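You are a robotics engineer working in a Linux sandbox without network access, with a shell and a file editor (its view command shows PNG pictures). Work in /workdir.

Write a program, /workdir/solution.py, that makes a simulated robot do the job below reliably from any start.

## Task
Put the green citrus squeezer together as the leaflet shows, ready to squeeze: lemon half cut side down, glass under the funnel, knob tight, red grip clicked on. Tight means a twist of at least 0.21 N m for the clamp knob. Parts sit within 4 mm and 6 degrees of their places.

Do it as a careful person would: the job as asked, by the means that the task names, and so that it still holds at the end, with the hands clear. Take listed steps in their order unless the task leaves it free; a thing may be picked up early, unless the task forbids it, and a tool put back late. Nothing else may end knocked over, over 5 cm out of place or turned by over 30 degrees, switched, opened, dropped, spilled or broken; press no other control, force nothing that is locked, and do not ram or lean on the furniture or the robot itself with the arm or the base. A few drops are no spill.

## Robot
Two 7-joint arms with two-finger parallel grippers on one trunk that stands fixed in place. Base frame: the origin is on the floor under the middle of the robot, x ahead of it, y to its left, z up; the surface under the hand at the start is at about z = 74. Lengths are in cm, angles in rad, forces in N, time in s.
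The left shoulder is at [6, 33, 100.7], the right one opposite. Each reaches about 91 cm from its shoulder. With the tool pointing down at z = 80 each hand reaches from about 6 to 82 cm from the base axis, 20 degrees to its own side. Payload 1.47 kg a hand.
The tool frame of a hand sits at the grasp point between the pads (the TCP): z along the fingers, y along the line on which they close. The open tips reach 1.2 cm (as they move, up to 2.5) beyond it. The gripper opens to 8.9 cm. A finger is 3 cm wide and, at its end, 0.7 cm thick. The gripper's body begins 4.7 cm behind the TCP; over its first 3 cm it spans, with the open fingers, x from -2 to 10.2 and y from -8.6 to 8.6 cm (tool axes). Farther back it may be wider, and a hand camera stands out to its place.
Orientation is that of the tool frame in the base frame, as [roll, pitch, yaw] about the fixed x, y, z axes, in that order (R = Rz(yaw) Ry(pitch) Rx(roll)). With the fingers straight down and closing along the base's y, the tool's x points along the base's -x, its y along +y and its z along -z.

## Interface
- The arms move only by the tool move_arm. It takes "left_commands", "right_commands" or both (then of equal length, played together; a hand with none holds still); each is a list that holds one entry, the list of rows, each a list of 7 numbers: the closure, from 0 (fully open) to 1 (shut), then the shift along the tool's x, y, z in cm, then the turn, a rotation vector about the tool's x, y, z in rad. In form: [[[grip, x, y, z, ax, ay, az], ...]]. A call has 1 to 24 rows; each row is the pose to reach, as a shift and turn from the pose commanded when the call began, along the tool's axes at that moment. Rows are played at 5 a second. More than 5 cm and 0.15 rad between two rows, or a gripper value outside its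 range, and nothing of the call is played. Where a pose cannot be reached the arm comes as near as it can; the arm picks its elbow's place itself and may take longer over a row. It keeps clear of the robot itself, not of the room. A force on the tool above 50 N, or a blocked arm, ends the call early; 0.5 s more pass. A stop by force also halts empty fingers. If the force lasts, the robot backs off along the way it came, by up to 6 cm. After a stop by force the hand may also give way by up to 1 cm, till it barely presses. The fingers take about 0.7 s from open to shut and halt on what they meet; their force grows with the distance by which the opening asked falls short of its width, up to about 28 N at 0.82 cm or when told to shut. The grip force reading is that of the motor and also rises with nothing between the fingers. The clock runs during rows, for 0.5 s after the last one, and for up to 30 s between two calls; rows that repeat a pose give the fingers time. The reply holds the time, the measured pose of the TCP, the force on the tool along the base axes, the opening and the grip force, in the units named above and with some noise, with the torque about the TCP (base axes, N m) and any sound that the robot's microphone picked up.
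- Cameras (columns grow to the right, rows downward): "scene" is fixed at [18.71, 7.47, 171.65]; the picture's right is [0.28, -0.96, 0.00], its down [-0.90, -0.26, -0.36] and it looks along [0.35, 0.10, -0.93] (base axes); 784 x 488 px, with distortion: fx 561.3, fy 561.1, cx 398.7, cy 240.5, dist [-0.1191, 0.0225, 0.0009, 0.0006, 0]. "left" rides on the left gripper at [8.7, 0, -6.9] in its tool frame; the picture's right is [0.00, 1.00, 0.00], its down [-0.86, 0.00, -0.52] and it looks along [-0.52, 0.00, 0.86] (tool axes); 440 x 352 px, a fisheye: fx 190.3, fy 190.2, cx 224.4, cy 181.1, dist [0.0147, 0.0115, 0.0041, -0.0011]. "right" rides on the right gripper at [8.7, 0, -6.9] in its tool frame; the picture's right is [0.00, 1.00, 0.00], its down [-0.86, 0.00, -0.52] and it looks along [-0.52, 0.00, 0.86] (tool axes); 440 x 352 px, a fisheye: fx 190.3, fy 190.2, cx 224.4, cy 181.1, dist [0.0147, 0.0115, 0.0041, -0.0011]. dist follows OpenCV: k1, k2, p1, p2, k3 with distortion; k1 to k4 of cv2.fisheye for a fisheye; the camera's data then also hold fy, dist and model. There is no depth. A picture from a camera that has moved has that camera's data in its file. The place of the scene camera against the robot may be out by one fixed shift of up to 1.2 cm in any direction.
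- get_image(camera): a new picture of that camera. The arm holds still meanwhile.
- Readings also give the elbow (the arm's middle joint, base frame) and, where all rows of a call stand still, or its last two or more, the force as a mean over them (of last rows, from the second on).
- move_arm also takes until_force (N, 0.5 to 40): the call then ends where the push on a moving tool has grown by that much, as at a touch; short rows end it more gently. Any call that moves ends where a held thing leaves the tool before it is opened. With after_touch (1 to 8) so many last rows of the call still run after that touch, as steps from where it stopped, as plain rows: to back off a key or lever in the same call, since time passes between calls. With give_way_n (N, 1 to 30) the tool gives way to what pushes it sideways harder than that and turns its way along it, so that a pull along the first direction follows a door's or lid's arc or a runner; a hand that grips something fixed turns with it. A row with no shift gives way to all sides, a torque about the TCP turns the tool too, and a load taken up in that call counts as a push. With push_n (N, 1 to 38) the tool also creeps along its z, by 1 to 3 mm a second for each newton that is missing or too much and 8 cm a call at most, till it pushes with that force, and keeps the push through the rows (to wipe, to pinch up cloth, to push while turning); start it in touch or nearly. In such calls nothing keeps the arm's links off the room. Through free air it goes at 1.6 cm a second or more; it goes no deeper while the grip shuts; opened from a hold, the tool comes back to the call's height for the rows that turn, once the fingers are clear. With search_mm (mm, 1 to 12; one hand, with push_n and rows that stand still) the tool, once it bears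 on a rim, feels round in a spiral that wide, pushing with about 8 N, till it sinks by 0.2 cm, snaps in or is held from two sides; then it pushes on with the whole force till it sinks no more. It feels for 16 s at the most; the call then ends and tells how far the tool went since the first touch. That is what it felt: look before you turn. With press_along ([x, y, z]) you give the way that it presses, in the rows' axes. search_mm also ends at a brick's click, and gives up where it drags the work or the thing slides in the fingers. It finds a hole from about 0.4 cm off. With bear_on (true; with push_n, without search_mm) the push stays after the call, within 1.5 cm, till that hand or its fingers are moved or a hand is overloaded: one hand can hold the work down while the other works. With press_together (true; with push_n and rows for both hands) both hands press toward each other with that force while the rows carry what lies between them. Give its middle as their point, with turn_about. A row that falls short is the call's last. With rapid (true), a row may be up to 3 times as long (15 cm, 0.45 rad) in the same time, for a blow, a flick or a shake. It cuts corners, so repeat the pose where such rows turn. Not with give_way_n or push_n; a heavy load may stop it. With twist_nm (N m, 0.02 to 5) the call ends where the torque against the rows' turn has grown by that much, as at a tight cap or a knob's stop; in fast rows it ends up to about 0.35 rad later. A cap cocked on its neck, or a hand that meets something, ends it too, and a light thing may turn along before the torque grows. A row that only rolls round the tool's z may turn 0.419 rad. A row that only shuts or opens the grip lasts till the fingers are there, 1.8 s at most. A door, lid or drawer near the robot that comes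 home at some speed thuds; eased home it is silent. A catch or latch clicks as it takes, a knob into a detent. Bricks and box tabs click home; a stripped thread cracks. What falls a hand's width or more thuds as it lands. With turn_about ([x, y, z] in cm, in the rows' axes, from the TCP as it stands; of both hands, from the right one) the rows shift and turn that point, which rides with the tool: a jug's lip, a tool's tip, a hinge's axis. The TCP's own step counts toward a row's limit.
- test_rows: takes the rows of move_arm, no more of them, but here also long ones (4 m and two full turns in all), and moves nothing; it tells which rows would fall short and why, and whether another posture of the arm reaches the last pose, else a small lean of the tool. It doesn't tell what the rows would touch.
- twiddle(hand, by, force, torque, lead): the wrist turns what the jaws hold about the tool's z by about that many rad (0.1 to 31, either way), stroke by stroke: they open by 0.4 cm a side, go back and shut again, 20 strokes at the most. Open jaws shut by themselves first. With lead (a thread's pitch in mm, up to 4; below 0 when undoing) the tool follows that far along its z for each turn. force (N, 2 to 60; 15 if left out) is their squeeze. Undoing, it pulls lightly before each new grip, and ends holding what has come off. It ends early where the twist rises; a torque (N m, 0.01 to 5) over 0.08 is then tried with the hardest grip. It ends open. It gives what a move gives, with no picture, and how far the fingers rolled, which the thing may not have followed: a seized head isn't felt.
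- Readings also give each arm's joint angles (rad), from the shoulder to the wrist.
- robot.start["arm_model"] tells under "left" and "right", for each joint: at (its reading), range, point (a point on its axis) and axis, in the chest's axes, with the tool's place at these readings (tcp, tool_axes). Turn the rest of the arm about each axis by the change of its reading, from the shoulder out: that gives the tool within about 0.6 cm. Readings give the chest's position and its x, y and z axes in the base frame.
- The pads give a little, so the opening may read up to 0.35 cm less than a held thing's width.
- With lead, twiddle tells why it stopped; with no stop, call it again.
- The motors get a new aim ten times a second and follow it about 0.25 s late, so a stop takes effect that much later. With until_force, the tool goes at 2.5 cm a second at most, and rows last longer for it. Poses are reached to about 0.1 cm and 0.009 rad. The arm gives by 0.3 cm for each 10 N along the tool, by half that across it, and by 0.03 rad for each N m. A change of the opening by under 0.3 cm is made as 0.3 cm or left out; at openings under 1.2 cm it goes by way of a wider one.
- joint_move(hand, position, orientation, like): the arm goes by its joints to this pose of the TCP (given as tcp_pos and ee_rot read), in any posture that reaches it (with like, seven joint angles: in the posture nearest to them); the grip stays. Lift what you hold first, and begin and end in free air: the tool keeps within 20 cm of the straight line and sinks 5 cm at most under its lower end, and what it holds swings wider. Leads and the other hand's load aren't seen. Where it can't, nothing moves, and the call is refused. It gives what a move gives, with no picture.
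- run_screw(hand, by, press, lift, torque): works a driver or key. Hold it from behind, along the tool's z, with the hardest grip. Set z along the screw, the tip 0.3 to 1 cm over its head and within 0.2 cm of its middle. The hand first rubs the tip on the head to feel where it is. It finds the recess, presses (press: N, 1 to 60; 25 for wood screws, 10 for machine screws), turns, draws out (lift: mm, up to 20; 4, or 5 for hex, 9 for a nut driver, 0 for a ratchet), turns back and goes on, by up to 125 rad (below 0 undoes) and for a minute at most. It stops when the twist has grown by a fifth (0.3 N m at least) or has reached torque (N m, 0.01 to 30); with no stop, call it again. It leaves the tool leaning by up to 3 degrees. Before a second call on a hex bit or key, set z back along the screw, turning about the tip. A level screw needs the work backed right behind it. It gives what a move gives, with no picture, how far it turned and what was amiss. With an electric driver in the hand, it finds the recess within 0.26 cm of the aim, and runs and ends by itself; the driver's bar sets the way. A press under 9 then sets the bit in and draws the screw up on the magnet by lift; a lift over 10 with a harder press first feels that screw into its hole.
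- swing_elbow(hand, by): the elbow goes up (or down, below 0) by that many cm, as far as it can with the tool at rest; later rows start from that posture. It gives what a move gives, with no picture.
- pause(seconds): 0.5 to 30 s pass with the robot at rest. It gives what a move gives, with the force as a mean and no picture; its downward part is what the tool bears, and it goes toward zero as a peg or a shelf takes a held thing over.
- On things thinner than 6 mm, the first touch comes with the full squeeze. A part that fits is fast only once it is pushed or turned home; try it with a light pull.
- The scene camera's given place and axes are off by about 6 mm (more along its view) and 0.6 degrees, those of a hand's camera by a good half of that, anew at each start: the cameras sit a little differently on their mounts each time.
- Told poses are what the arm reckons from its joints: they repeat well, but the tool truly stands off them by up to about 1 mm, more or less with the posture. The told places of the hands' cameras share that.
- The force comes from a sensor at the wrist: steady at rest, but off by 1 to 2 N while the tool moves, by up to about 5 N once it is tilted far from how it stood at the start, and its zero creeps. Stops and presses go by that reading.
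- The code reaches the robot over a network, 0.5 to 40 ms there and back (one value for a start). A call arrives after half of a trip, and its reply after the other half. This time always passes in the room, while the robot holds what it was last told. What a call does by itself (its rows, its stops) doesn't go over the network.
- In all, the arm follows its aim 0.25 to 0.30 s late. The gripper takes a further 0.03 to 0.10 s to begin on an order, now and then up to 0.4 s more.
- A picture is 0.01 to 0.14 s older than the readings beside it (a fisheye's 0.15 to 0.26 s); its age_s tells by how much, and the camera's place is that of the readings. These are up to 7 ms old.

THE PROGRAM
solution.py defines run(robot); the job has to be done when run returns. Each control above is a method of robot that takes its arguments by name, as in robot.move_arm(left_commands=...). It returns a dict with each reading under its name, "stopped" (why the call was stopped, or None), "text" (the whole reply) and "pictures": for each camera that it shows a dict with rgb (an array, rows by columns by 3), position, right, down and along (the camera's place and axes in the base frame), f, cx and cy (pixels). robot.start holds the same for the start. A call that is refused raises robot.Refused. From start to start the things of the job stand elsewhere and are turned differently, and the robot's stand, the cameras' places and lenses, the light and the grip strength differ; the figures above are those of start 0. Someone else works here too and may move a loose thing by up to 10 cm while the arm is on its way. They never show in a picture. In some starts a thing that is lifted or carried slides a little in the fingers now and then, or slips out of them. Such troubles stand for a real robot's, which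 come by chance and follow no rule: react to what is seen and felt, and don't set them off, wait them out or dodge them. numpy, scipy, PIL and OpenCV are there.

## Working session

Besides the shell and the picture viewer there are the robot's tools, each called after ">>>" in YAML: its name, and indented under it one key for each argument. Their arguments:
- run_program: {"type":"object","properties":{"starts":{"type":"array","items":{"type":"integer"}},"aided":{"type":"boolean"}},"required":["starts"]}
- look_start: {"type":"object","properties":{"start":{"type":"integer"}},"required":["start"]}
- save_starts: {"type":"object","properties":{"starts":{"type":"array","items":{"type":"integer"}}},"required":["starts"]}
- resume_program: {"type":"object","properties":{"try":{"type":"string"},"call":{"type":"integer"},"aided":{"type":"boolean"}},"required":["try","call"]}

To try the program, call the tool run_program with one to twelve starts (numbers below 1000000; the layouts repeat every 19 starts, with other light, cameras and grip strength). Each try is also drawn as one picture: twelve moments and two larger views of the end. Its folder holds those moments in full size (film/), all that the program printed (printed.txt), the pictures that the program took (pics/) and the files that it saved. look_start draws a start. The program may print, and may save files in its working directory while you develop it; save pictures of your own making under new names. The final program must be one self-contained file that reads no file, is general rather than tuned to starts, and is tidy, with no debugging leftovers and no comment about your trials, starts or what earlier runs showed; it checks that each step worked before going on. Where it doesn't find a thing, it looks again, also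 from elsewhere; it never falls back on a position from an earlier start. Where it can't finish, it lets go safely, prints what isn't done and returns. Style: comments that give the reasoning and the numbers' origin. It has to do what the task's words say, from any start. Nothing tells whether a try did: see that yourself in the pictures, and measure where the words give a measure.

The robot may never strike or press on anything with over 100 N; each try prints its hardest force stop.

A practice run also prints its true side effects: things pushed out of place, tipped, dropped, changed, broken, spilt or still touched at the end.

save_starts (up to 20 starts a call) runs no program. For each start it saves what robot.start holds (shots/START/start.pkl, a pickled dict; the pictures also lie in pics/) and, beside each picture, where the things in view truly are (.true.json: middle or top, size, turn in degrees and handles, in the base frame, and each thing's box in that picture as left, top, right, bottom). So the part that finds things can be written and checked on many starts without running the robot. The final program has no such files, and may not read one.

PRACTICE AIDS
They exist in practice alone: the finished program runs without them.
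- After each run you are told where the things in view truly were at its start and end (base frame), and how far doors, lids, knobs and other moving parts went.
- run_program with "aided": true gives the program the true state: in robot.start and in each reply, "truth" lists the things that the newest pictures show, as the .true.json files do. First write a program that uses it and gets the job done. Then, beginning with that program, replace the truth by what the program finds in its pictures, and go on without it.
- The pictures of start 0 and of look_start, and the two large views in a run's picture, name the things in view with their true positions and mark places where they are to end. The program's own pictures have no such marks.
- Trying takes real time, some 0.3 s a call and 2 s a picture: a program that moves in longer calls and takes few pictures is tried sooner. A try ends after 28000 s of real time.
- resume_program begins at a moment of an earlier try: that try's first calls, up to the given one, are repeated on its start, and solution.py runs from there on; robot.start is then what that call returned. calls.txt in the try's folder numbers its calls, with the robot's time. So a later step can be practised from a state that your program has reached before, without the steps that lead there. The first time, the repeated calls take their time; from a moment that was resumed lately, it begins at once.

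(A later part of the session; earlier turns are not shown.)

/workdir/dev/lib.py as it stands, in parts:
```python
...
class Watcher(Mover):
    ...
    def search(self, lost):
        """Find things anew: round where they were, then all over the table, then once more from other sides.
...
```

```bash
cd /workdir && cat dev/drv.py; grep -n -A14 "== state 10 " runs/092_start207/notes.txt | cut -c1-220; grep -n -E "lowered|searched|seated|TROUBLE" runs/092_start207/notes.txt | tail -22 | cut -c1-220; sed -n 1,216p src/55_grasps.py | grep -n -A45 "class Step"
```

```text
from rec import *
import traceback,os
Picture.taken=0
def fmt(x):
    if isinstance(x,np.ndarray) and x.shape==(4,4): return '['+' '.join('%.2f'%v for v in x[:3,3])+' | '+' '.join('%.1f'%v for v in np.degrees(rotvec(x[:3,:3])))+']'
    if isinstance(x,np.ndarray) and x.ndim: return '['+' '.join('%.2f'%v for v in x.ravel())+']'
    if isinstance(x,(float,np.floating,np.ndarray)): return '%.2f'%x
    return str(x)
class Dev(Job):
    tag=''
    def note(s,*w):
        with open('notes.txt','a') as f: print(f'{s.robot.n:4d} p{Picture.taken:<3d} {s.reply["clock"]:6.0f}',*map(fmt,w),file=f)
        if w[0] in('TROUBLE','SLID'): print(s.robot.n,s.tag,*[fmt(x)[:60] for x in w[1:]])
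    def do(s,c,**a):
        r=super().do(c,**a)
        ex={k:v for k,v in r.items() if not k.startswith(('left_','right_','chest')) and k not in('text','pictures','truth','clock','arm_model') and v and 'joints allow' not in k and 'so far' not in k}
        if ex: s.note('     >>',c,str(ex)[:260])
        return r
    def snap(s,n):
        p=super().snap(n); p.number=Picture.taken=Picture.taken+1; e=entry(s,p,s.tag); e['fix']={h:s.cameras[h].fix for h in HANDS}; e['n']=p.number; e['call']=s.robot.n
        with open('pics%s.pkl'%('_%02d'%(p.number//70) if p.number>=70 else ''),'ab') as f: pickle.dump(e,f)
        return p
    def true(s,th):
        at=th.pose if th.carrier is None else s.tool(th.carrier)@th.pose
        m=apply(at,th.shape.ball[0]); c=[t for t in s.robot.truth or [] if NAMES.get(t['name'])==th.kind]
        if c:
            t=min(c,key=lambda t:np.linalg.norm(np.array(t['centre'])-m)); return f"true-mine {fmt(np.array(t['centre'])-m)} yaw {t['yaw']} tilt {t['tilt']}"
        return ''
    def check_hold(s,part,p):
        try: super().check_hold(part,p)
        finally: s.note('      ',s.true(part))
    def check_part(s,part,p):
        try: super().check_part(part,p)
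        finally: s.note('      ',s.true(part))
    def check_seated(s,part,p):
        try: return super().check_seated(part,p)
        finally: s.note('      ',s.true(part),'| stand',s.true(s.stand))
    def reach_for(s,part,ways):
        w=super().reach_for(part,ways); h,g=w.hand,w.grasp; T=s.tool(h); s.note('reach',part.kind,h,GRASPS[part.kind].index(g),len(ways),T[:3,3],'tilt',np.degrees(np.arccos(-T[2,2])),'cost',w.cost); return w
    def save(s,k):
        r=s.robot; s.robot=None; rep=s.reply; s.reply={a:b for a,b in rep.items() if a!='pictures'}; s.n=r.n; s.taken=Picture.taken
        sh=[(t,t.shape) for t in s.things if t.kind in SHAPES]
        for t,_ in sh: t.shape=None
        pickle.dump(s,open(f'state_{k}.pkl','wb')); s.robot=r; s.reply=rep
        for t,x in sh: t.shape=x
        s.note('== state',k,'call',r.n,'cpu',round(time.process_time()))
def resume(robot,state):
    j=pickle.load(open(state,'rb')); j.robot=Counter(robot,j.n); j.reply=robot.start; Picture.taken=j.taken; j.grasp=None; j.__dict__.setdefault('reseated',[]); j.__dict__.setdefault('barred',[]); j.__dict__.setdefault('strayed',[]); j.__dict__.setdefault('unconfirmed',[]); j.__dict__.setdefault('tight',False); j.__dict__.setdefault('vain_searches',0)
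    for t in j.things: t.shape=t.shape or SHAPES[t.kind]
    return j
def go(robot,state=None,upto=12):
    j=resume(robot,state) if state else Dev(Counter(robot))
    pickle.dump({k:v for k,v in robot.start.items() if k!='pictures'},open('start.pkl','wb'))
    try:
        if not state:
            j.tag='survey'; j.survey(); j.note('found',*[t.kind for t in j.things]); j.save(0)
        for k in range(len(j.fitted),upto):
            j.tag=f'{k}{STEPS[k][0]}'; j.advance(); j.save(k+1)
        j.withdraw()
        print('DONE' if not j.undone() else j.undone()[:2],j.reply['clock'],'cpu',round(time.process_time()))
    except Stuck as e: print('STUCK',j.tag,j.robot.n,e); j.withdraw()
    except Exception: print('CRASH',j.tag,j.robot.n,traceback.format_exc()[-700:])
def pics(run):
    d=f'/workdir/runs/{run}/'
    class R: start=pickle.load(open(d+'start.pkl','rb'))
    b=Mover(R); P={}
    import glob
    for f in [open(x,'rb') for x in sorted(glob.glob(d+'pics*.pkl'))]:
        while True:
            try: e=pickle.load(f)
            except EOFError: break
            b.reply=e['read']; cam=Camera(e['cam']); cam.fix=e['fix'].get(e['cam'],np.eye(4))
            p=Picture(e['pic'],cam,{h:b.tool(h) for h in HANDS},{h:b.gap(h) for h in HANDS},{h:b.whole_arm(h) for h in HANDS})
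            p.tag=e['tag']; p.truth=e['truth']; p.read=e['read']; p.things=[Thing(*t) for t in e['things']]; p.loads=[t for t in p.things if t.carrier]; p.call=e['call']; P[e['n']]=p
    return b,P
class Dropper(Dev):
    drops=()
    def do(s,c,**a):
        if c=='move_arm':
            for h in HANDS:
                rows=a.get(h+'_commands'); p=s.load(h)
                if rows and p and p.kind in s.drops and len(rows[0])>=10 and 'until_force' not in a:
                    s.drops.remove(p.kind); rows=rows[0]; k=int(s.rng.integers(3,min(12,len(rows)-3)))
                    a[h+'_commands']=[[r if i<k else [max(0,1-(s.grasp.width+0.8)/FULL_GAP)]+r[1:] for i,r in enumerate(rows[:k+2])]]
                    r=super().do(c,**a); s.note('DROP',p.kind,k,s.tool(h)[:3,3]); s.reply[h+'_gripper_force']=0; return r
        return super().do(c,**a)
    def truth_of(s,kind):
        return [(t['centre'],t['yaw'],t['tilt']) for t in s.robot.truth or [] if NAMES.get(t['name'])==kind]
def drop_test(robot,kinds):
    j=Dropper(Counter(robot)); j.drops=list(kinds); j.rng=np.random.default_rng(int(time.time()*1e3)%10000)
    pickle.dump({k:v for k,v in robot.start.items() if k!='pictures'},open('start.pkl','wb'))
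    j.tag='survey'; j.survey(); j.note('found',*[t.kind for t in j.things]); j.save(0)
    for n,kind in enumerate(kinds):
        j.tag='drop '+kind
        try:
            part=[t for t in j.loose if t.kind==kind][0]
            host,place=[(h,p) for k,h,p in STEPS if k==kind][0]
            step=Step(part,j.stand,place if host=='stand' else pose((CUP_AXIS,0,11.65)))
            j.fetch(step); h=part.carrier
            cost=j.seat_costs(step,h,[inv(part.pose)],j.grasp.width)[0]
            j.travel(h,[step.tool_at(step.lead+1.5,step.turns[i],inv(part.pose)) for i in np.argsort(cost)[:3]])
            j.set_down(part); print(kind,'not dropped')
        except Slipped:
            at=part.middle; ps=list(j.closer_views([at],30)); tr=j.truth_of(kind)
            j.note('LANDED',kind,at,tr); print(kind,round(at[2]-74),[(t[0][2],t[2]) for t in tr],end='; ')
            j.things.remove(part); j.see_clutter(ps+list(j.overviews()))
        except Exception as e: print(kind,'ERR',repr(e)[:60],end='; ')
    j.withdraw()
def again(robot,state,upto=12):
    """survey afresh from a resumed moment"""
    j=resume(robot,state); j.closure=dict.fromkeys(HANDS,0.0); j.rise(); j.fitted=[]
    st=pickle.load(open(os.path.dirname(state)+'/start.pkl','rb')); pickle.dump(st,open('start.pkl','wb'))
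    for c in j.cameras.values(): c.fix=np.eye(4)
    try:
        j.tag='survey'; j.survey(); j.note('found',*[t.kind for t in j.things]); j.save(0)
        for k in range(upto):
            j.tag=f'{k}{STEPS[k][0]}'; j.advance(); j.save(k+1)
        j.withdraw(); print('DONE' if not j.undone() else j.undone()[:2],j.reply['clock'],'cpu',round(time.process_time()))
    except Stuck as e: print('STUCK',j.tag,j.robot.n,e); j.withdraw()
    except Exception: print('CRASH',j.tag,j.robot.n,traceback.format_exc()[-700:])
def flip_test(robot,state,kind,upto):
    import lib
    j=resume(robot,state); pickle.dump(pickle.load(open(os.path.dirname(state)+'/start.pkl','rb')),open('start.pkl','wb')); j.tag='flip'
    part=[t for t in j.loose if t.kind==kind][0]
    for lean in (20,35,10,45):
        costs={h:[0 if g.at[2,2]>-0.55 and g.cost<DETOUR else 1e3 for g in GRASPS[kind]] for h in HANDS}
        j.pick(part,[w for w in j.ways_to_take(part,part.pose,costs) if w.cost<100][:8])
        keep=lib.puttings; flipped=FALLEN[kind][0]; r=LEANS[kind][0]
        lib.puttings=lambda k:[(shifted(turned_about(flipped,s*r*EX,s*np.radians(lean)*EY),h*EZ),flipped) for s in (1,-1) for h in (6,8,10,12,14)]
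        h=part.carrier; places=sorted(j.places_to_put(part,None),key=lambda p:p[0])[:6]; j.travel(h,[p[1] for p in places])
        part.pose,part.carrier=j.tool(h)@part.pose,None; j.jaws(h,FULL_GAP); j.stand_still(h); j.line(h,shifted(j.tool(h),6*EZ)); lib.puttings=keep
        j.search([part]); j.note('after flip',part.pose,j.true(part)); j.save(20)
        if 'tilt 180' in j.true(part): break
    for k in range(len(j.fitted),upto):
        j.tag=f'{k}{STEPS[k][0]}'; j.advance(); j.save(k+1)
    j.withdraw(); print('END',j.reply['clock'])
class Fixed:
    def __init__(s,k): s.k=k
    def integers(s,a,b): return s.k
def head_drop(robot,state,k=3,upto=9,kind='head'):
    j=resume(robot,state); j.__class__=Dropper; j.drops=[kind]; j.rng=Fixed(k)
    pickle.dump(pickle.load(open(os.path.dirname(state)+'/start.pkl','rb')),open('start.pkl','wb'))
    try:
        for k in range(len(j.fitted),upto):
            j.tag=f'{k}{STEPS[k][0]}'; j.advance(); j.save(k+1)
        j.withdraw(); print('END',j.reply['clock'],'cpu',round(time.process_time()))
    except Stuck as e: print('STUCK',j.tag,j.robot.n,e); j.withdraw()
    except Exception: print('CRASH',j.tag,j.robot.n,traceback.format_exc()[-700:])
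class Stress(Dev):
    """drops each part once, somewhere on the way to its seat"""
    armed=None; todo=(); depth=0
    def insert(s,step):
        if len(s.fitted) in s.todo: s.armed=step; s.todo.remove(len(s.fitted))
        try: return super().insert(step)
        finally: s.armed=None
    def drive(s,hand,path,room,opening=None,rest=0):
        if s.armed and s.load(hand):
            s.armed=None; p=s.load(hand)
            rows=[T for a,b in zip([s.tool(hand)]+path,path) for T in straight(a,b,2.5,0.12)]
            k=int(len(rows)*s.rng.uniform(*s.span)); k=min(max(k,2),len(rows)-1)
            if k>3: Body.play(s,hand,rows[:k-3])
            here=s.tool(hand); st=[np.r_[T[:3,3],rotvec(T[:3,:3])] for T in (inv(here)@T for T in rows[max(k-3,0):k+1])]
            op=max(0,1-(s.grasp.width+0.8)/FULL_GAP)
            s.do('move_arm',**{hand+'_commands':[[[s.closure[hand] if i<len(st)-2 else op,*map(float,x)] for i,x in enumerate(st)]]})
            s.note('DROP',p.kind,k,len(rows),apply(inv(s.stand.pose),s.tool(hand)[:3,3])); s.dropped=p.kind
            s.let_go(hand); raise Slipped([p])
        return super().drive(hand,path,room,opening,rest)
    def recover(s,trouble):
        try: return super().recover(trouble)
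        finally:
            kind=STEPS[min(len(s.fitted),11)][0]
            for t in s.robot.truth or []:
                if NAMES.get(t['name'])==kind: s.note('   LIES',kind,apply(inv(s.stand.pose),np.array(t['centre'])),t['tilt'])
            if isinstance(trouble,Slipped) and s.robot.n>0: s.save('drop%d'%len(s.fitted))
    def note(s,*w):
        with open('notes.txt','a') as f: print(f'{s.robot.n:4d} p{Picture.taken:<3d} {s.reply["clock"]:6.0f}',*map(fmt,w),file=f)
def stress(robot,state=None,todo=range(12),span=(0.3,1.0),upto=12):
    j=resume(robot,state) if state else Stress(Counter(robot)); j.__class__=Stress
    j.todo=list(todo); j.span=span; j.rng=np.random.default_rng(int(time.time()*1e3)%10000); log=[]
    pickle.dump(pickle.load(open(os.path.dirname(state)+'/start.pkl','rb')) if state else {k:v for k,v in robot.start.items() if k!='pictures'},open('start.pkl','wb'))
    try:
        if not state: j.tag='survey'; j.survey(); j.save(0)
        for k in range(len(j.fitted),upto):
            j.tag=f'{k}{STEPS[k][0]}'; n=j.robot.n; j.advance(); j.save(k+1); log.append(f'{STEPS[k][0]}:{j.robot.n-n}')
        j.withdraw(); print('DONE' if not j.undone() else j.undone()[:2],*log)
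    except Stuck as e: j.save('stuck'); print('STUCK',j.tag,j.robot.n,e,*log); j.withdraw()
    except Exception: print('CRASH',j.tag,j.robot.n,traceback.format_exc()[-700:])
class Lodger(Stress):
    """lets each part go from a small height over the foot's edge, the foot, or a loose neighbour"""
    def drive(s,*a,**k): return Dev.drive(s,*a,**k)
    def spots_for(s,p):
        r=p.shape.ball[1]; out=[]
        plate=SILHOUETTES['stand'].points; plate=apply(s.stand.pose,plate[np.abs(plate[:,2]-1.33)<0.02]); mid=plate.mean(0)
        near=[t for t in s.loose if t is not p and t.kind in('dish','strainer','bracket','knob','rod','grip','lemon','head','sleeve')]
        for _ in range(40):
            if s.rng.random()<s.foot or not near:
                e=plate[s.rng.integers(len(plate))]; out.append(e+unit(e-mid)*r*s.rng.uniform(-0.7,0.6))
            else:
                t=near[s.rng.integers(len(near))]; sk=apply(t.pose,t.shape.skin); sk=sk[sk[:,2]<TABLE+3]; d=heading(s.rng.uniform(0,7)); e=sk[(sk@d).argmax()]
                out.append(np.r_[(e+d*r*s.rng.uniform(0.2,0.7))[:2],min(sk[:,2].max(),TABLE+2.5)])
        return out
    def insert(s,step):
        if len(s.fitted) not in s.todo: return Dev.insert(s,step)
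        s.todo.remove(len(s.fitted)); p=step.part; h=p.carrier; room=s.room(h,parked=True); goals=[]
        for place in s.spots_for(p):
            lies=rests(p.kind)[0]; centred=pose(-apply(lies,p.shape.ball[0])*(1,1,0))
            tools=[yawed(k*np.pi/6,place+EZ*s.rng.uniform(0.7,1.5))@centred@lies@inv(p.pose) for k in s.rng.permutation(12)]
            c=ease(s.arms[h],s.rest[h],[pick_stops(t) for t in tools],room,s.grasp.opening)
            for t,x in zip(tools,c):
                if x<5 and room.tree.query(apply(t@p.pose,p.shape.skin))[0].min()>0.5: goals.append(t); break
            if len(goals)>4: break
        s.travel(h,goals); s.note('DROP',p.kind,apply(inv(s.stand.pose),s.tool(h)[:3,3])); s.let_go(h); s.stand_still(h); raise Slipped([p])
def lodge(robot,state=None,todo=range(12),upto=12,foot=0.65):
    j=resume(robot,state) if state else Lodger(Counter(robot)); j.__class__=Lodger
    j.todo=list(todo); j.foot=foot; j.rng=np.random.default_rng(int(time.time()*1e3)%10000); log=[]
    pickle.dump(pickle.load(open(os.path.dirname(state)+'/start.pkl','rb')) if state else {k:v for k,v in robot.start.items() if k!='pictures'},open('start.pkl','wb'))
    try:
        if not state: j.tag='survey'; j.survey(); j.save(0)
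        for k in range(len(j.fitted),upto):
            j.tag=f'{k}{STEPS[k][0]}'; n=j.robot.n; j.advance(); j.save(k+1); log.append(f'{STEPS[k][0]}:{j.robot.n-n}')
        j.withdraw(); print('DONE' if not j.undone() else j.undone()[:2],*log)
    except Stuck as e: j.save('stuck'); print('STUCK',j.tag,j.robot.n,e,*log); j.withdraw()
    except Exception: print('CRASH',j.tag,j.robot.n,traceback.format_exc()[-700:])
def gather(robot,count=7):
    """puts parts in awkward places and only records views of them"""
    j=Lodger(Counter(robot)); j.foot=0.6; j.rng=np.random.default_rng(int(time.time()*1e3)%10000)
    pickle.dump({k:v for k,v in robot.start.items() if k!='pictures'},open('start.pkl','wb'))
    j.tag='survey'; j.survey(); j.save(0); cases=[]
    kinds=['lemon']+list(j.rng.permutation(['dish','glass','sleeve','bracket','funnel','strainer','knob','rod','grip','head','bracket']))
    for kind in list(dict.fromkeys(kinds))[:count]:
        j.tag='drop '+kind
        try:
            part=[t for t in j.loose if t.kind==kind][0]; j.todo=[0]
            j.pick(part,j.ways_to_take(part,part.pose,{h:np.zeros(len(GRASPS[kind])) for h in HANDS})[:8])
            j.insert(Step(part,j.stand,np.eye(4)))
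        except Slipped:
            j.rise(TABLE+14); j.things.remove(part); at=part.middle; n=Picture.taken
            views=list(j.closer_views([at],30))+list(j.closer_views([at],25,-1.6))
            tr=min((t for t in j.robot.truth if NAMES.get(t['name'])==kind),key=lambda t:np.linalg.norm(np.array(t['centre'])-at))
            cases.append((kind,list(range(n+1,Picture.taken+1)),tr)); pickle.dump(cases,open('cases.pkl','wb')); print(kind,round(tr['centre'][2]-74,1),tr['tilt'],end='; ')
            part.pose=shifted(part.pose,np.array(tr['centre'])-part.middle); j.things.append(Thing('other',part.pose,shape=Shape().lathe([(part.shape.ball[1],0),(part.shape.ball[1],part.shape.ball[0][2]*2+1)],weight=0)))
            j.things[-1].pose=pose(np.r_[tr['centre'][:2],TABLE]); j.things[-1].shape.points=np.zeros((1,3)); j.things[-1].kind='leaflet'
        except Exception as e:
            print(kind,'ERR',repr(e)[:60],end='; ')
            if any(j.load(h) for h in HANDS): break
    j.withdraw()
384: 776 p163   1862 == state 10 call 776 cpu 245
385- 785 p166   1889 restand 3 0.61 [0.06 -0.12 0.00]
386- 793 p168   1916 host head 2 0.49 [0.01 -0.02 0.06 | 0.5 0.1 -0.4]
387- 797 p168   1935 reach rod right 8 11 [70.54 -29.60 83.08] tilt 0.23 cost 0.28
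388- 798 p169   1935 hover rod 0.76 [-0.01 0.16 0.34 | -2.9 -0.0 -0.1] [0.51 0.57]
389- 798 p169   1935        true-mine [-0.24 -0.08 -0.01] yaw 104.0 tilt 92
390- 798 p169   1935   near grip 0.67 85.58
391- 802 p169   1943 closed rod 0.99 28.10
392- 806 p171   1946 hold 56.40 59.98 [0.01 -0.00 -0.05 | 0.0 0.6 -0.1] [0.03 -0.01 -0.07]
393- 806 p171   1946        true-mine [0.00 0.04 -0.03] yaw 110.0 tilt 92
394- 810 p172   1959 hold 69.64 72.78 [0.02 -0.00 -0.01 | 0.0 -0.6 -0.0] [-0.00 -0.00 0.00]
395- 810 p172   1959        true-mine [-0.04 -0.04 -0.03] yaw 85.0 tilt 20
396- 810 p172   1959 stand 0.00 0.00 0.00 [0.00 0.00 0.00]
397- 813 p172   1962      >> move_arm {'stopped': "stopped in row 6 (right hand): the force on the tool changed by as much as was asked; the commanded pose now lies on the row's line, as far along as the tool got", 'stop
398- 814 p172   1963      >> move_arm {'stopped': "stopped in row 3 (right hand): the force on the tool changed by as much as was asked; the commanded pose now lies on the row's line, as far along as the tool got", 'stop
278: 549 p121   1434 lowered 0.12 [-0.10 -0.10 1.30]
279: 552 p122   1437 seated 1 0.75 [0.01 -0.03 0.12] 0.00
294: 573 p126   1487 lowered -0.00 [-0.70 -0.40 -3.20]
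295: 576 p127   1489 seated 1 0.60 [-0.03 -0.10 0.00] 0.00
307: 589 p130   1512 TROUBLE the knob not where expected None []
314: 603 p135   1557 TROUBLE the knob leans otherwise than it seemed None []
341: 642 p143   1637 lowered 0.70 [-0.40 0.70 -0.10]
399: 814 p172   1963 lowered 1.95 [-2.70 1.00 0.50]
401: 815 p172   1978 searched [0.08 0.99 -0.09 | -1.5 0.2 -89.4] 
402: 815 p172   1978 lowered -0.09 [6.90 5.40 1.70]
403: 818 p173   1982 seated 1 0.40 [0.39 -0.18 0.02] 0.00
404: 824 p175   1996 seated 3 0.38 [0.66 -0.46 0.05] 0.00
406: 843 p181   2056 TROUBLE the rod has fallen off None []
410: 867 p188   2131 TROUBLE the rod not where expected None []
415: 916 p205   2263 TROUBLE the rod not where expected None []
420:1035 p245   2626 TROUBLE the stand is nowhere to be seen None []
424:1066 p256   2705 TROUBLE the stand is nowhere to be seen None []
428:1098 p267   2788 TROUBLE the stand is nowhere to be seen None []
432:1130 p278   2872 TROUBLE the stand is nowhere to be seen None []
436:1162 p289   2955 TROUBLE the stand is nowhere to be seen None []
440:1194 p300   3038 TROUBLE the stand is nowhere to be seen None []
444:1226 p311   3122 TROUBLE the stand is nowhere to be seen None []
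147:class Step:
148-    def __init__(self, part, host, place):
149-        self.part, self.host, self.place = part, host, place
150-        self.lead = LEAD_IN.get(part.kind, STUD_TOP - place[2, 3])
151-        self.short = STOP_SHORT.get(part.kind, 0.0)
152-        self.turns = SEAT_TURNS.get(part.kind, ROUND)
153-
154-    @property
155-    def seat(self):
156-        return self.host.pose @ self.place
157-
158-    def tool_at(self, height, turn, hold):
159-        """The tool's pose with the part this far above its seat; hold is the tool's pose in the part's frame."""
160-        return self.seat @ turn @ pose((0, 0, height)) @ hold
161-
162-    def stops(self, turn, hold):
163-        """Tool poses with the part in, let go of, half-way in and over its seat."""
164-        inserted = self.tool_at(self.short, turn, hold)
165-        above = [self.tool_at(f * (self.lead + 1.5), turn, hold) for f in (0.5, 1)]
166-        return [inserted, backed(inserted, RETREAT)] + above
167-
168-
169-def backed(T, by):
170-    return T @ pose((0, 0, -by))
171-
172-
173-def in_and_out(over, way):
174-    """The path on which a tool takes a part from over its place along that way, and then retreats."""
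175-    there = shifted(over, way)
176-    return straight(over, there) + straight(there, backed(there, RETREAT))
177-
178-
179-def ease(arm, rest, stops, room, gap):
180-    """Cost of having the tool at each row's poses in turn: 0 with room to spare, inf where it can't be done."""
181-    stops = np.array(stops)
182-    cost = np.full(len(stops), np.inf)
183-    alive = np.flatnonzero(np.linalg.norm(apply_each(stops[:, 0], (0, 0, -15)) - arm.shoulder, axis=1) < 84)
184-    if not len(alive):
185-        return cost
186-    Q, error = arm.solve(stops[alive, 0], rest)
187-    total = np.zeros(len(alive))
188-    for k in range(stops.shape[1]):
189-        if k:
190-            Q, error = arm.track(Q, stops[alive, k], 5)
191-        slack = arm.room(Q)
192-        keep = (error < 0.08) & (slack > 0.05)
```

```bash
cd /workdir && grep -h -B1 -A1 "searched" runs/0[6-9]*/notes.txt | cut -c1-160 | tail -150
```

```text
 376 p90     894      >> move_arm {'stopped': 'stopped in row 1 (right hand): it sank and bears again, or is held from two sides; the commanded pose is now the 
 376 p90     894 searched [0.20 0.06 4.67 | -0.5 -0.9 0.5] 
 377 p90     895      >> move_arm {'stopped': "stopped in row 2 (right hand): the force on the tool changed by as much as was asked; the commanded pose now lies
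--
 379 p90     913      >> move_arm {'stopped': 'stopped in row 1 (right hand): it sank and bears again, or is held from two sides; the commanded pose is now the 
 379 p90     913 searched [0.06 0.10 0.07 | 0.3 -1.7 -0.8] 
 379 p90     913 lowered 0.07 [-0.10 -0.80 -1.30]
--
 233 p55     598      >> move_arm {'the left tool went since the first touch': [-0.01, -0.12, -6.68]}
 233 p55     598 searched [-0.28 0.01 7.89 | -0.3 -0.0 179.8] 
 235 p55     606      >> move_arm {'stopped': "stopped in row 13 (left hand): the force on the tool changed by as much as was asked; the commanded pose now lies
--
 234 p61     575 lowered 16.94 [-1.50 -0.60 1.10]
 235 p61     587 searched [0.04 0.12 8.83 | -0.3 -0.1 -15.2] 
 236 p61     593      >> move_arm {'stopped': "stopped in row 24 (right hand): the force on the tool changed by as much as was asked; the commanded pose now lie
--
 294 p74     738      >> move_arm {'the left tool went since the first touch': [-0.16, -0.11, -7.99]}
 294 p74     738 searched [0.11 0.12 4.35 | -0.1 1.1 0.4] 
 295 p74     743      >> move_arm {'stopped': "stopped in row 23 (left hand): the force on the tool changed by as much as was asked; the commanded pose now lies
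--
 305 p79     755      >> move_arm {'the left tool went since the first touch': [-0.11, 0.07, -7.98]}
 305 p79     755 searched [-0.14 0.00 4.31 | -0.1 -0.4 0.3] 
 306 p79     760      >> move_arm {'stopped': "stopped in row 22 (left hand): the force on the tool changed by as much as was asked; the commanded pose now lies
--
 342 p76     926      >> move_arm {'the left tool went since the first touch': [-0.12, 0.08, -7.97]}
 342 p76     926 searched [0.08 -0.03 4.23 | -0.2 0.7 0.1] 
 343 p76     931      >> move_arm {'stopped': "stopped in row 22 (left hand): the force on the tool changed by as much as was asked; the commanded pose now lies
--
 715 p152   1868      >> move_arm {'stopped': 'stopped in row 1 (right hand): it sank and bears again, or is held from two sides; the commanded pose is now the 
 715 p152   1868 searched [0.26 -0.00 0.07 | 0.1 0.3 0.2] 
 715 p152   1868 lowered 0.07 [2.00 0.70 -1.10]
--
 301 p72     760 lowered 10.84 [-0.20 1.10 -0.90]
 302 p72     772 searched [0.03 -0.06 2.77 | -0.2 0.2 -0.1] 
 303 p72     776      >> move_arm {'stopped': "stopped in row 15 (right hand): the force on the tool changed by as much as was asked; the commanded pose now lie
--
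1102 p261   3179      >> move_arm {'the left tool went since the first touch': [-0.17, -0.11, -0.08], 'stops so far': '1, the hardest at 50 N'}
1102 p261   3179 searched [-0.10 0.20 0.01 | 0.1 1.0 -0.1] 
1102 p261   3179 lowered 0.01 [4.20 -4.80 1.10]
--
1156 p274   3307      >> move_arm {'stopped': 'stopped in row 1 (right hand): it sank and bears again, or is held from two sides; the commanded pose is now the 
1156 p274   3307 searched [0.01 0.12 0.64 | 0.0 -0.2 89.8] 
1156 p274   3307 lowered 0.64 [0.40 0.90 -1.90]
--
 145 p37     346      >> move_arm {'the left tool went since the first touch': [-0.01, 0.03, -6.67]}
 145 p37     346 searched [0.02 -0.03 1.28 | 0.0 0.2 0.5] 
 146 p37     347      >> move_arm {'stopped': "stopped in row 2 (left hand): the force on the tool changed by as much as was asked; the commanded pose now lies 
--
 148 p37     366      >> move_arm {'the left tool went since the first touch': [-0.03, 0.06, -0.02]}
 148 p37     366 searched [0.06 -0.08 -0.14 | 0.0 -0.3 1.4] 
 148 p37     366 lowered -0.14 [2.20 1.50 4.80]
--
 275 p66     635      >> move_arm {'the left tool went since the first touch': [0.19, 0.02, -8.03]}
 275 p66     635 searched [-0.23 0.03 2.28 | 0.6 1.7 -179.8] 
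 276 p66     638      >> move_arm {'stopped': "stopped in row 14 (left hand): the force on the tool changed by as much as was asked; the commanded pose now lies
--
 334 p79     770      >> move_arm {'stopped': 'stopped in row 1 (left hand): it sank and bears again, or is held from two sides; the commanded pose is now the m
 334 p79     770 searched [0.12 -0.08 0.66 | 0.0 0.3 -29.8] 
 334 p79     770 lowered 0.66 [0.40 0.20 1.50]
--
 153 p39     373      >> move_arm {'the right tool went since the first touch': [-0.09, -0.07, -8.05]}
 153 p39     373 searched [0.08 -0.00 4.13 | -0.3 0.5 -0.1] 
 154 p39     378      >> move_arm {'stopped': "stopped in row 22 (right hand): the force on the tool changed by as much as was asked; the commanded pose now lie
--
 331 p79     770      >> move_arm {'stopped': 'stopped in row 1 (right hand): it sank and bears again, or is held from two sides; the commanded pose is now the 
 331 p79     770 searched [-0.17 0.01 -0.06 | -0.6 0.4 2.0] 
 331 p79     770 lowered -0.06 [4.70 4.70 -1.20]
--
 363 p87     843      >> move_arm {'stopped': 'stopped in row 1 (left hand): it sank and bears again, or is held from two sides; the commanded pose is now the m
 363 p87     843 searched [0.09 0.03 0.72 | 0.3 0.3 -30.0] 
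 363 p87     843 lowered 0.72 [0.70 -1.20 -2.60]
--
 628 p145   1340      >> move_arm {'stopped': 'stopped in row 1 (left hand): it sank and bears again, or is held from two sides; the commanded pose is now the m
 628 p145   1340 searched [0.18 -0.17 0.20 | -0.5 -0.1 -59.9] 
 628 p145   1340 lowered 0.20 [2.10 0.40 -3.20]
--
 286 p66     673      >> move_arm {'the left tool went since the first touch': [-0.19, 0.04, -0.09]}
 286 p66     673 searched [-0.23 -0.01 0.04 | 0.2 0.1 -0.4] 
 286 p66     673 lowered 0.04 [-1.10 2.60 3.90]
--
 190 p53     473 lowered 12.21 [-0.20 -0.50 -0.90]
 191 p53     486 searched [0.04 0.03 4.25 | -0.1 0.4 0.0] 
 192 p53     490      >> move_arm {'stopped': "stopped in row 17 (left hand): the force on the tool changed by as much as was asked; the commanded pose now lies
--
 168 p40     423      >> move_arm {'the right tool went since the first touch': [-0.09, 0.05, -7.99]}
 168 p40     423 searched [0.04 0.02 9.08 | 0.2 0.0 -89.7] 
 170 p40     433      >> move_arm {'stopped': "stopped in row 18 (right hand): the force on the tool changed by as much as was asked; the commanded pose now lie
--
 261 p61     683      >> move_arm {'the right tool went since the first touch': [-0.07, -0.07, -7.93]}
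 261 p61     683 searched [0.08 0.05 4.33 | 0.1 -0.1 0.0] 
 262 p61     688      >> move_arm {'stopped': "stopped in row 22 (right hand): the force on the tool changed by as much as was asked; the commanded pose now lie
--
 815 p172   1978      >> move_arm {'the right tool went since the first touch': [-0.18, -1.02, 0.02]}
 815 p172   1978 searched [0.08 0.99 -0.09 | -1.5 0.2 -89.4] 
 815 p172   1978 lowered -0.09 [6.90 5.40 1.70]
--
 588 p134   1567 lowered 10.34 [-0.70 0.00 -1.10]
 589 p134   1580 searched [0.05 0.02 2.30 | 0.2 0.3 -179.9] 
 590 p134   1583      >> move_arm {'stopped': "stopped in row 14 (left hand): the force on the tool changed by as much as was asked; the commanded pose now lies
--
 923 p201   2245      >> move_arm {'the right tool went since the first touch': [-0.4, -1.07, -0.17]}
 923 p201   2245 searched [0.20 1.12 -0.62 | -1.4 -0.4 -152.2] 
 923 p201   2245 lowered -0.62 [1.60 0.80 8.40]
--
 544 p117   1369      >> move_arm {'stopped': 'stopped in row 1 (left hand): it sank and bears again, or is held from two sides; the commanded pose is now the m
 544 p117   1369 searched [0.02 -0.01 0.05 | 0.2 0.6 0.6] 
 544 p117   1369 lowered 0.05 [-0.50 0.10 -0.80]
```

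```bash
cd /workdir && python3 - <<'E'
import glob,re
for f in sorted(glob.glob('runs/0[4-9]*/notes.txt')):
    L=open(f).read().splitlines(); kind=None
    for i,l in enumerate(L):
        m=re.search(r'closed (\w+)',l)
        if m: kind=m.group(1)
        if ' searched ' in l:
            pre=[x for x in L[max(0,i-4):i] if 'lowered' in x]
            went=[re.sub(r".*first touch': ",'',x)[:22] for x in L[i-1:i] if 'first touch' in x]
            t=int(l.split()[2])-int(pre[-1].split()[2]) if pre else None
            print(f[5:-10],kind,pre[-1].split('lowered')[1] if pre else '', '->',l.split('searched')[1][:40],went,t,'s', 'sank' if 'it sank' in L[i-1] else '')
E
sed -n 397,402p runs/092_start207/notes.txt | cut -c1-500; grep -n "^ *81[2-5]" runs/092_start207/calls.txt | cut -c1-600
```

```text
045_start100 sleeve  17.04 [1.30 0.30 -0.40] ->  [0.01 0.02 8.98 | 0.1 -0.2 0.3]  [] 13 s 
045_start100 head  0.61 [1.00 3.10 -4.00] ->  [-0.32 -0.08 0.05 | -0.2 -0.4 -3.1]  ['[-0.07, 0.27, -0.06], '] 18 s 
045_start101 bracket  11.99 [4.60 -0.40 -1.20] ->  [-0.13 -0.08 4.58 | 0.3 0.5 -0.0]  [] 12 s 
045_start101 bracket  3.22 [4.10 -0.10 -0.60] ->  [-0.17 -0.10 -0.14 | -0.2 -0.6 -0.2]  ["[0.07, 0.02, -0.03], '"] 17 s sank
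045_start101 head  5.64 [-1.10 -0.70 -2.10] ->  [0.18 -0.10 0.02 | -0.2 0.5 0.1]  ["[-0.19, 0.1, -5.63], '"] 7 s sank
045_start101 knob  1.40 [-0.20 0.10 0.60] ->  [0.05 -0.09 0.73 | -0.3 0.1 59.9]  ['[-0.05, 0.12, -0.66], '] 3 s sank
045_start102 bracket  9.35 [3.50 -0.90 -1.10] ->  [0.17 0.01 2.49 | 0.0 -0.3 0.1]  [] 13 s 
045_start102 sleeve  10.54 [-0.50 -0.20 0.30] ->  [-0.03 -0.01 2.51 | 0.3 -0.2 -75.4]  [] 13 s 
045_start104 head  5.62 [-0.10 0.30 -3.30] ->  [0.05 0.00 0.11 | -0.0 0.6 0.1]  ['[-0.03, 0.09, -5.51], '] 6 s sank
045_start104 knob  1.29 [-0.30 0.10 -0.20] ->  [-0.07 0.10 0.68 | -0.0 0.0 135.2]  ['[-0.04, -0.06, -0.6], '] 3 s sank
045_start105 bracket  10.17 [2.40 -2.40 -0.80] ->  [-0.08 0.07 2.19 | 0.4 -0.1 0.0]  [] 13 s 
056_start106 bracket  10.64 [-1.20 -0.80 -3.50] ->  [0.02 -0.02 6.92 | -0.3 1.4 -1.7]  ['[-0.06, 0.03, -3.03], '] 7 s sank
056_start106 bracket  0.94 [0.20 -0.60 -1.90] ->  [0.01 -0.02 0.12 | 0.1 1.6 -1.7]  ["[-0.01, 0.02, 0.0], 's"] 5 s sank
056_start106 head  1.08 [0.30 0.20 -3.80] ->  [0.08 -0.01 0.07 | 0.2 0.4 -0.8]  ['[-0.09, 0.06, 0.05]}'] 18 s 
056_start106 rod  1.05 [1.00 -1.30 0.30] ->  [-0.03 0.28 0.52 | 0.1 0.1 -89.5]  ['[-0.15, -0.22, -0.52],'] 13 s sank
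056_start106 rod  0.46 [1.50 -1.60 0.40] ->  [-0.03 0.40 -0.02 | -0.5 -0.1 -88.5]  ['[-0.14, -0.19, -0.44],'] 12 s sank
056_start107 bracket  12.16 [1.90 0.70 -1.90] ->  [0.09 0.01 4.18 | 0.3 0.0 0.1]  ['[0.01, 0.03, -7.97]}'] 9 s 
056_start107 head  5.63 [1.80 -0.30 -2.10] ->  [0.01 0.04 0.11 | -0.1 -1.9 -0.3]  ["[0.12, -0.06, -5.5], '"] 7 s sank
056_start107 knob  1.34 [-0.30 -0.40 0.00] ->  [0.06 0.08 0.68 | -0.2 0.1 59.9]  ['[-0.11, -0.07, -0.64],'] 5 s sank
056_start108 head  1.04 [0.20 0.30 -3.20] ->  [-0.06 0.03 0.01 | 0.8 -0.1 0.4]  ['[-0.04, -0.06, -0.01],'] 10 s sank
056_start108 knob  1.42 [-0.40 -0.60 -0.10] ->  [-0.13 0.01 0.73 | 0.3 -0.6 165.0]  ['[-0.12, 0.03, -0.71], '] 5 s sank
056_start108 rod  2.02 [-0.10 1.60 -1.80] ->  [-0.14 -0.04 -0.14 | -0.6 -0.5 -90.9]  ["[0.65, 0.07, -1.93], '"] 4 s sank
056_start109 sleeve  17.00 [-0.50 -0.30 -1.80] ->  [0.03 -0.06 9.02 | -0.3 0.6 179.8]  [] 12 s 
056_start109 sleeve  7.95 [-1.50 0.30 -1.70] ->  [0.04 -0.06 0.01 | -0.3 0.5 179.7]  [] 13 s 
056_start109 bracket  12.24 [-0.20 0.20 -1.60] ->  [-0.06 -0.03 4.23 | -0.0 0.2 0.2]  [] 13 s 
056_start109 knob  1.29 [-0.80 0.20 -0.20] ->  [0.04 -0.11 0.67 | -0.2 0.7 -15.0]  ['[-0.06, 0.07, -0.64], '] 3 s sank
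056_start109 rod  2.04 [3.40 3.50 -0.80] ->  [0.04 -0.12 -0.01 | -0.1 -0.1 -90.5]  ['[-0.67, 0.22, -1.94], '] 4 s sank
056_start110 bracket  4.65 [-1.00 -0.90 -0.50] ->  [-0.02 0.01 0.05 | -0.4 0.5 0.2]  ["[-0.04, 0.04, 0.01], '"] 12 s sank
056_start110 knob  1.39 [-0.20 -0.70 0.20] ->  [-0.15 -0.01 0.71 | -0.1 -0.3 164.9]  ['[0.01, -0.11, -0.66], '] 3 s sank
056_start111 sleeve  17.08 [1.50 0.00 -2.80] ->  [-0.05 -0.07 9.02 | 0.0 0.1 90.2]  [] 13 s 
057_start112 head  4.20 [1.40 -0.60 -3.20] ->  [-0.12 0.00 0.04 | -0.2 0.3 0.4]  ["[0.02, 0.04, 0.0], 'st"] 9 s sank
057_start112 knob  1.31 [-1.00 0.10 0.00] ->  [0.13 -0.05 0.70 | 0.0 -0.6 -90.2]  ['[-0.07, 0.04, -0.62], '] 3 s sank
057_start113 knob  1.65 [0.20 0.70 -0.30] ->  [0.15 -0.05 0.98 | -0.2 0.4 -29.9]  ['[-0.19, 0.08, -0.67], '] 3 s sank
057_start113 rod  2.41 [0.50 -0.10 0.70] ->  [-0.00 -0.12 2.18 | -1.2 -0.5 -165.0]  ['[-0.11, 0.05, -0.21]}'] 17 s 
057_start113 rod  2.18 [0.70 -0.30 0.90] ->  [0.03 -0.14 1.95 | -1.1 -0.2 -162.4]  ['[-0.12, -0.06, -0.22]}'] 17 s 
057_start114 bracket  0.52 [5.60 -2.30 -2.90] ->  [-0.17 0.07 -0.00 | -0.0 0.0 0.5]  ['[0.07, -0.06, -0.01]}'] 18 s 
057_start116 bracket  12.13 [1.80 1.30 0.60] ->  [0.09 0.02 5.46 | -0.1 1.9 0.1]  ['[-0.03, 0.13, -6.61]}'] 8 s 
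057_start116 bracket  4.26 [1.10 -1.80 -3.80] ->  [0.07 -0.07 -0.09 | -0.9 0.8 0.9]  ['[0.04, -0.08, -0.03]}'] 24 s 
057_start117 sleeve  16.99 [-0.90 -0.70 0.20] ->  [-0.04 -0.07 9.02 | -0.2 0.0 90.0]  [] 12 s 
057_start117 sleeve  2.84 [-2.70 0.10 -1.80] ->  [-0.02 0.17 -0.09 | -0.9 0.1 -164.1]  ['[-0.02, -0.11, -0.1]}'] 21 s 
057_start117 head  2.09 [0.00 0.20 -3.50] ->  [-0.08 0.10 -0.00 | 0.1 -0.6 -0.7]  ['[0.11, -0.13, -0.05]}'] 20 s 
059_start118 sleeve  17.16 [0.90 0.50 0.30] ->  [-0.08 -0.18 9.12 | -0.3 0.3 90.1]  ['[0.02, 0.04, -7.92]}'] 8 s 
059_start118 bracket  12.14 [4.40 -1.30 -2.30] ->  [-0.16 -0.04 4.24 | -0.3 -0.2 0.4]  [] 13 s 
059_start119 sleeve  2.97 [-2.10 -3.40 1.80] ->  [0.08 -0.28 -0.04 | -0.1 -0.0 2.4]  ['[-0.32, 0.02, -0.01]}'] 22 s 
059_start119 bracket  12.10 [-0.70 -3.20 1.60] ->  [0.24 0.02 11.41 | 0.0 -0.2 0.1]  ["[0.0, -0.08, -0.69], '"] 3 s sank
059_start119 bracket  11.40 [-0.10 -1.00 1.80] ->  [0.19 -0.07 11.33 | 0.9 -0.6 0.5]  ['[-0.16, 0.08, -0.06], '] 7 s sank
059_start119 bracket  11.45 [-0.40 -1.20 2.00] ->  [0.09 0.02 3.66 | 0.0 1.3 -1.0]  ['[0.06, -0.07, -7.76]}'] 20 s 
059_start119 bracket  2.91 [-1.00 -0.90 0.80] ->  [-0.05 -0.05 -0.33 | 1.0 1.2 1.7]  ['[-0.17, 0.15, 0.01]}'] 21 s 
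059_start119 head  5.46 [0.30 0.90 -2.40] ->  [-0.16 -0.03 -0.08 | -0.2 -0.6 0.4]  ["[-0.03, 0.1, -5.53], '"] 8 s sank
059_start119 knob  1.14 [0.50 0.90 0.50] ->  [-0.13 0.06 0.52 | -0.3 0.3 120.2]  ["[0.03, 0.1, -0.62], 's"] 6 s sank
059_start120 head  5.45 [-1.30 0.00 -3.40] ->  [0.14 0.06 0.03 | 0.3 0.6 -0.2]  ['[-0.22, -0.07, -5.6], '] 7 s sank
059_start120 knob  1.27 [0.00 -0.10 -0.10] ->  [0.11 -0.02 0.62 | -0.1 -0.2 -164.9]  ['[-0.07, -0.04, -0.64],'] 3 s sank
059_start121 bracket  8.22 [-2.10 -0.70 -4.50] ->  [0.02 0.02 0.67 | -0.2 0.1 0.1]  [] 13 s 
059_start121 head  2.09 [-2.30 0.00 -3.60] ->  [-0.17 0.02 0.03 | 0.1 0.1 1.6]  ['[-0.16, 0.06, -0.01], '] 11 s sank
059_start121 knob  1.33 [-0.20 0.00 0.40] ->  [-0.13 -0.00 0.69 | -0.0 0.4 165.0]  ['[-0.11, -0.02, -0.63],'] 3 s sank
059_start121 rod  2.22 [-2.00 1.30 -3.70] ->  [-0.06 0.36 0.26 | -0.5 -1.4 -73.7]  ['[-0.17, 0.46, -0.1]}'] 19 s 
059_start122 bracket  1.12 [-1.10 0.40 -0.30] ->  [-0.02 -0.05 -0.12 | -0.5 1.0 0.5]  ["[-0.03, -0.03, 0.0], '"] 8 s sank
059_start122 sleeve  10.37 [0.40 -0.40 -0.10] ->  [0.16 0.01 2.39 | -1.3 -0.2 179.4]  ['[-0.04, 0.03, -8.01]}'] 9 s 
059_start122 head  5.55 [3.40 0.50 -1.50] ->  [-0.08 -0.03 0.03 | 0.6 -1.4 0.4]  ["[0.2, 0.12, -5.5], 'st"] 8 s sank
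059_start122 knob  1.29 [0.70 -0.20 -0.60] ->  [0.04 0.02 0.68 | -0.1 0.6 45.1]  ['[-0.1, -0.02, -0.64], '] 3 s sank
059_start122 rod  2.03 [2.20 0.70 -0.80] ->  [0.03 -0.05 -0.01 | 0.1 -0.3 -89.6]  ["[-0.62, 0.1, -1.88], '"] 3 s sank
076_start123 head  5.75 [-0.30 -0.30 -1.80] ->  [0.20 0.06 4.67 | -0.5 -0.9 0.5]  ['[-0.03, 0.08, -1.07], '] 4 s sank
076_start123 head  4.66 [0.00 -1.00 -2.60] ->  [0.06 0.10 0.07 | 0.3 -1.7 -0.8]  ['[-0.04, -0.22, -4.58],'] 17 s sank
079_start142 sleeve  14.57 [-0.10 -3.30 -0.70] ->  [-0.28 0.01 7.89 | -0.3 -0.0 179.8]  ['[-0.01, -0.12, -6.68]}'] 9 s 
079_start145 sleeve  16.94 [-1.50 -0.60 1.10] ->  [0.04 0.12 8.83 | -0.3 -0.1 -15.2]  [] 12 s 
079_start145 bracket  12.31 [-1.00 -0.20 -0.10] ->  [0.11 0.12 4.35 | -0.1 1.1 0.4]  ['[-0.16, -0.11, -7.99]}'] 8 s 
079_start146 bracket  12.28 [-1.90 0.20 -1.60] ->  [-0.14 0.00 4.31 | -0.1 -0.4 0.3]  ['[-0.11, 0.07, -7.98]}'] 9 s 
082_start202 bracket  12.21 [-1.50 0.20 0.50] ->  [0.08 -0.03 4.23 | -0.2 0.7 0.1]  ['[-0.12, 0.08, -7.97]}'] 10 s 
082_start202 head  5.67 [0.50 1.20 -2.40] ->  [0.26 -0.00 0.07 | 0.1 0.3 0.2]  ['[-0.21, 0.02, -5.62], '] 8 s sank
082_start204 bracket  10.84 [-0.20 1.10 -0.90] ->  [0.03 -0.06 2.77 | -0.2 0.2 -0.1]  [] 12 s 
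082_start205 head  5.56 [-0.50 0.30 -2.30] ->  [-0.10 0.20 0.01 | 0.1 1.0 -0.1]  ['[-0.17, -0.11, -0.08],'] 20 s 
082_start205 knob  1.38 [0.40 0.50 -2.10] ->  [0.01 0.12 0.64 | 0.0 -0.2 89.8]  ['[-0.18, -0.06, -0.73],'] 6 s sank
091_start1025 bracket  9.24 [0.10 0.20 -0.30] ->  [0.02 -0.03 1.28 | 0.0 0.2 0.5]  ['[-0.01, 0.03, -6.67]}'] 10 s 
091_start1025 bracket  1.09 [-0.40 0.60 0.00] ->  [0.06 -0.08 -0.14 | 0.0 -0.3 1.4]  ['[-0.03, 0.06, -0.02]}'] 18 s 
091_start1025 sleeve  10.40 [-0.10 0.40 2.20] ->  [-0.23 0.03 2.28 | 0.6 1.7 -179.8]  ['[0.19, 0.02, -8.03]}'] 9 s 
091_start1025 knob  1.34 [-0.70 0.70 0.80] ->  [0.12 -0.08 0.66 | 0.0 0.3 -29.8]  ['[-0.08, 0.14, -0.67], '] 4 s sank
091_start1034 bracket  12.13 [-0.60 -0.50 -0.30] ->  [0.08 -0.00 4.13 | -0.3 0.5 -0.1]  ['[-0.09, -0.07, -8.05]}'] 9 s 
091_start1034 head  1.95 [-0.10 -1.10 -2.70] ->  [-0.17 0.01 -0.06 | -0.6 0.4 2.0]  ["[0.03, -0.1, -0.01], '"] 10 s sank
091_start1034 knob  1.36 [0.50 -0.70 -3.10] ->  [0.09 0.03 0.72 | 0.3 0.3 -30.0]  ['[-0.14, -0.01, -0.64],'] 3 s sank
091_start1034 grip  2.64 [2.10 0.50 -3.30] ->  [0.18 -0.17 0.20 | -0.5 -0.1 -59.9]  ['[-0.63, 0.13, -2.37], '] 6 s sank
091_start1052 head  5.64 [-0.60 -0.20 -3.00] ->  [-0.23 -0.01 0.04 | 0.2 0.1 -0.4]  ['[-0.19, 0.04, -0.09]}'] 24 s 
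091_start150 bracket  12.21 [-0.20 -0.50 -0.90] ->  [0.04 0.03 4.25 | -0.1 0.4 0.0]  [] 13 s 
092_start207 sleeve  17.07 [-1.70 0.60 0.90] ->  [0.04 0.02 9.08 | 0.2 0.0 -89.7]  ['[-0.09, 0.05, -7.99]}'] 8 s 
092_start207 bracket  12.31 [0.00 1.00 -1.20] ->  [0.08 0.05 4.33 | 0.1 -0.1 0.0]  ['[-0.07, -0.07, -7.93]}'] 11 s 
092_start207 rod  1.95 [-2.70 1.00 0.50] ->  [0.08 0.99 -0.09 | -1.5 0.2 -89.4]  ['[-0.18, -1.02, 0.02]}'] 15 s 
092_start208 sleeve  10.34 [-0.70 0.00 -1.10] ->  [0.05 0.02 2.30 | 0.2 0.3 -179.9]  [] 13 s 
092_start208 rod  1.85 [0.60 0.30 4.00] ->  [0.20 1.12 -0.62 | -1.4 -0.4 -152.2]  ['[-0.4, -1.07, -0.17]}'] 18 s 
092_start209 head  1.80 [-1.10 0.00 -3.50] ->  [0.02 -0.01 0.05 | 0.2 0.6 0.6]  ['[-0.04, 0.03, -0.02], '] 7 s sank
 813 p172   1962      >> move_arm {'stopped': "stopped in row 6 (right hand): the force on the tool changed by as much as was asked; the commanded pose now lies on the row's line, as far along as the tool got", 'stopped in row 6 (right hand)': "the force on the tool changed by as much as was a
 814 p172   1963      >> move_arm {'stopped': "stopped in row 3 (right hand): the force on the tool changed by as much as was asked; the commanded pose now lies on the row's line, as far along as the tool got", 'stopped in row 3 (right hand)': "the force on the tool changed by as much as was a
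 814 p172   1963 lowered 1.95 [-2.70 1.00 0.50]
 815 p172   1978      >> move_arm {'the right tool went since the first touch': [-0.18, -1.02, 0.02]}
 815 p172   1978 searched [0.08 0.99 -0.09 | -1.5 0.2 -89.4] 
 815 p172   1978 lowered -0.09 [6.90 5.40 1.70]
812:812 1960.5 s move_arm
813:813 1962.2 s move_arm
814:814 1963.3 s move_arm
815:815 1978.0 s move_arm
```

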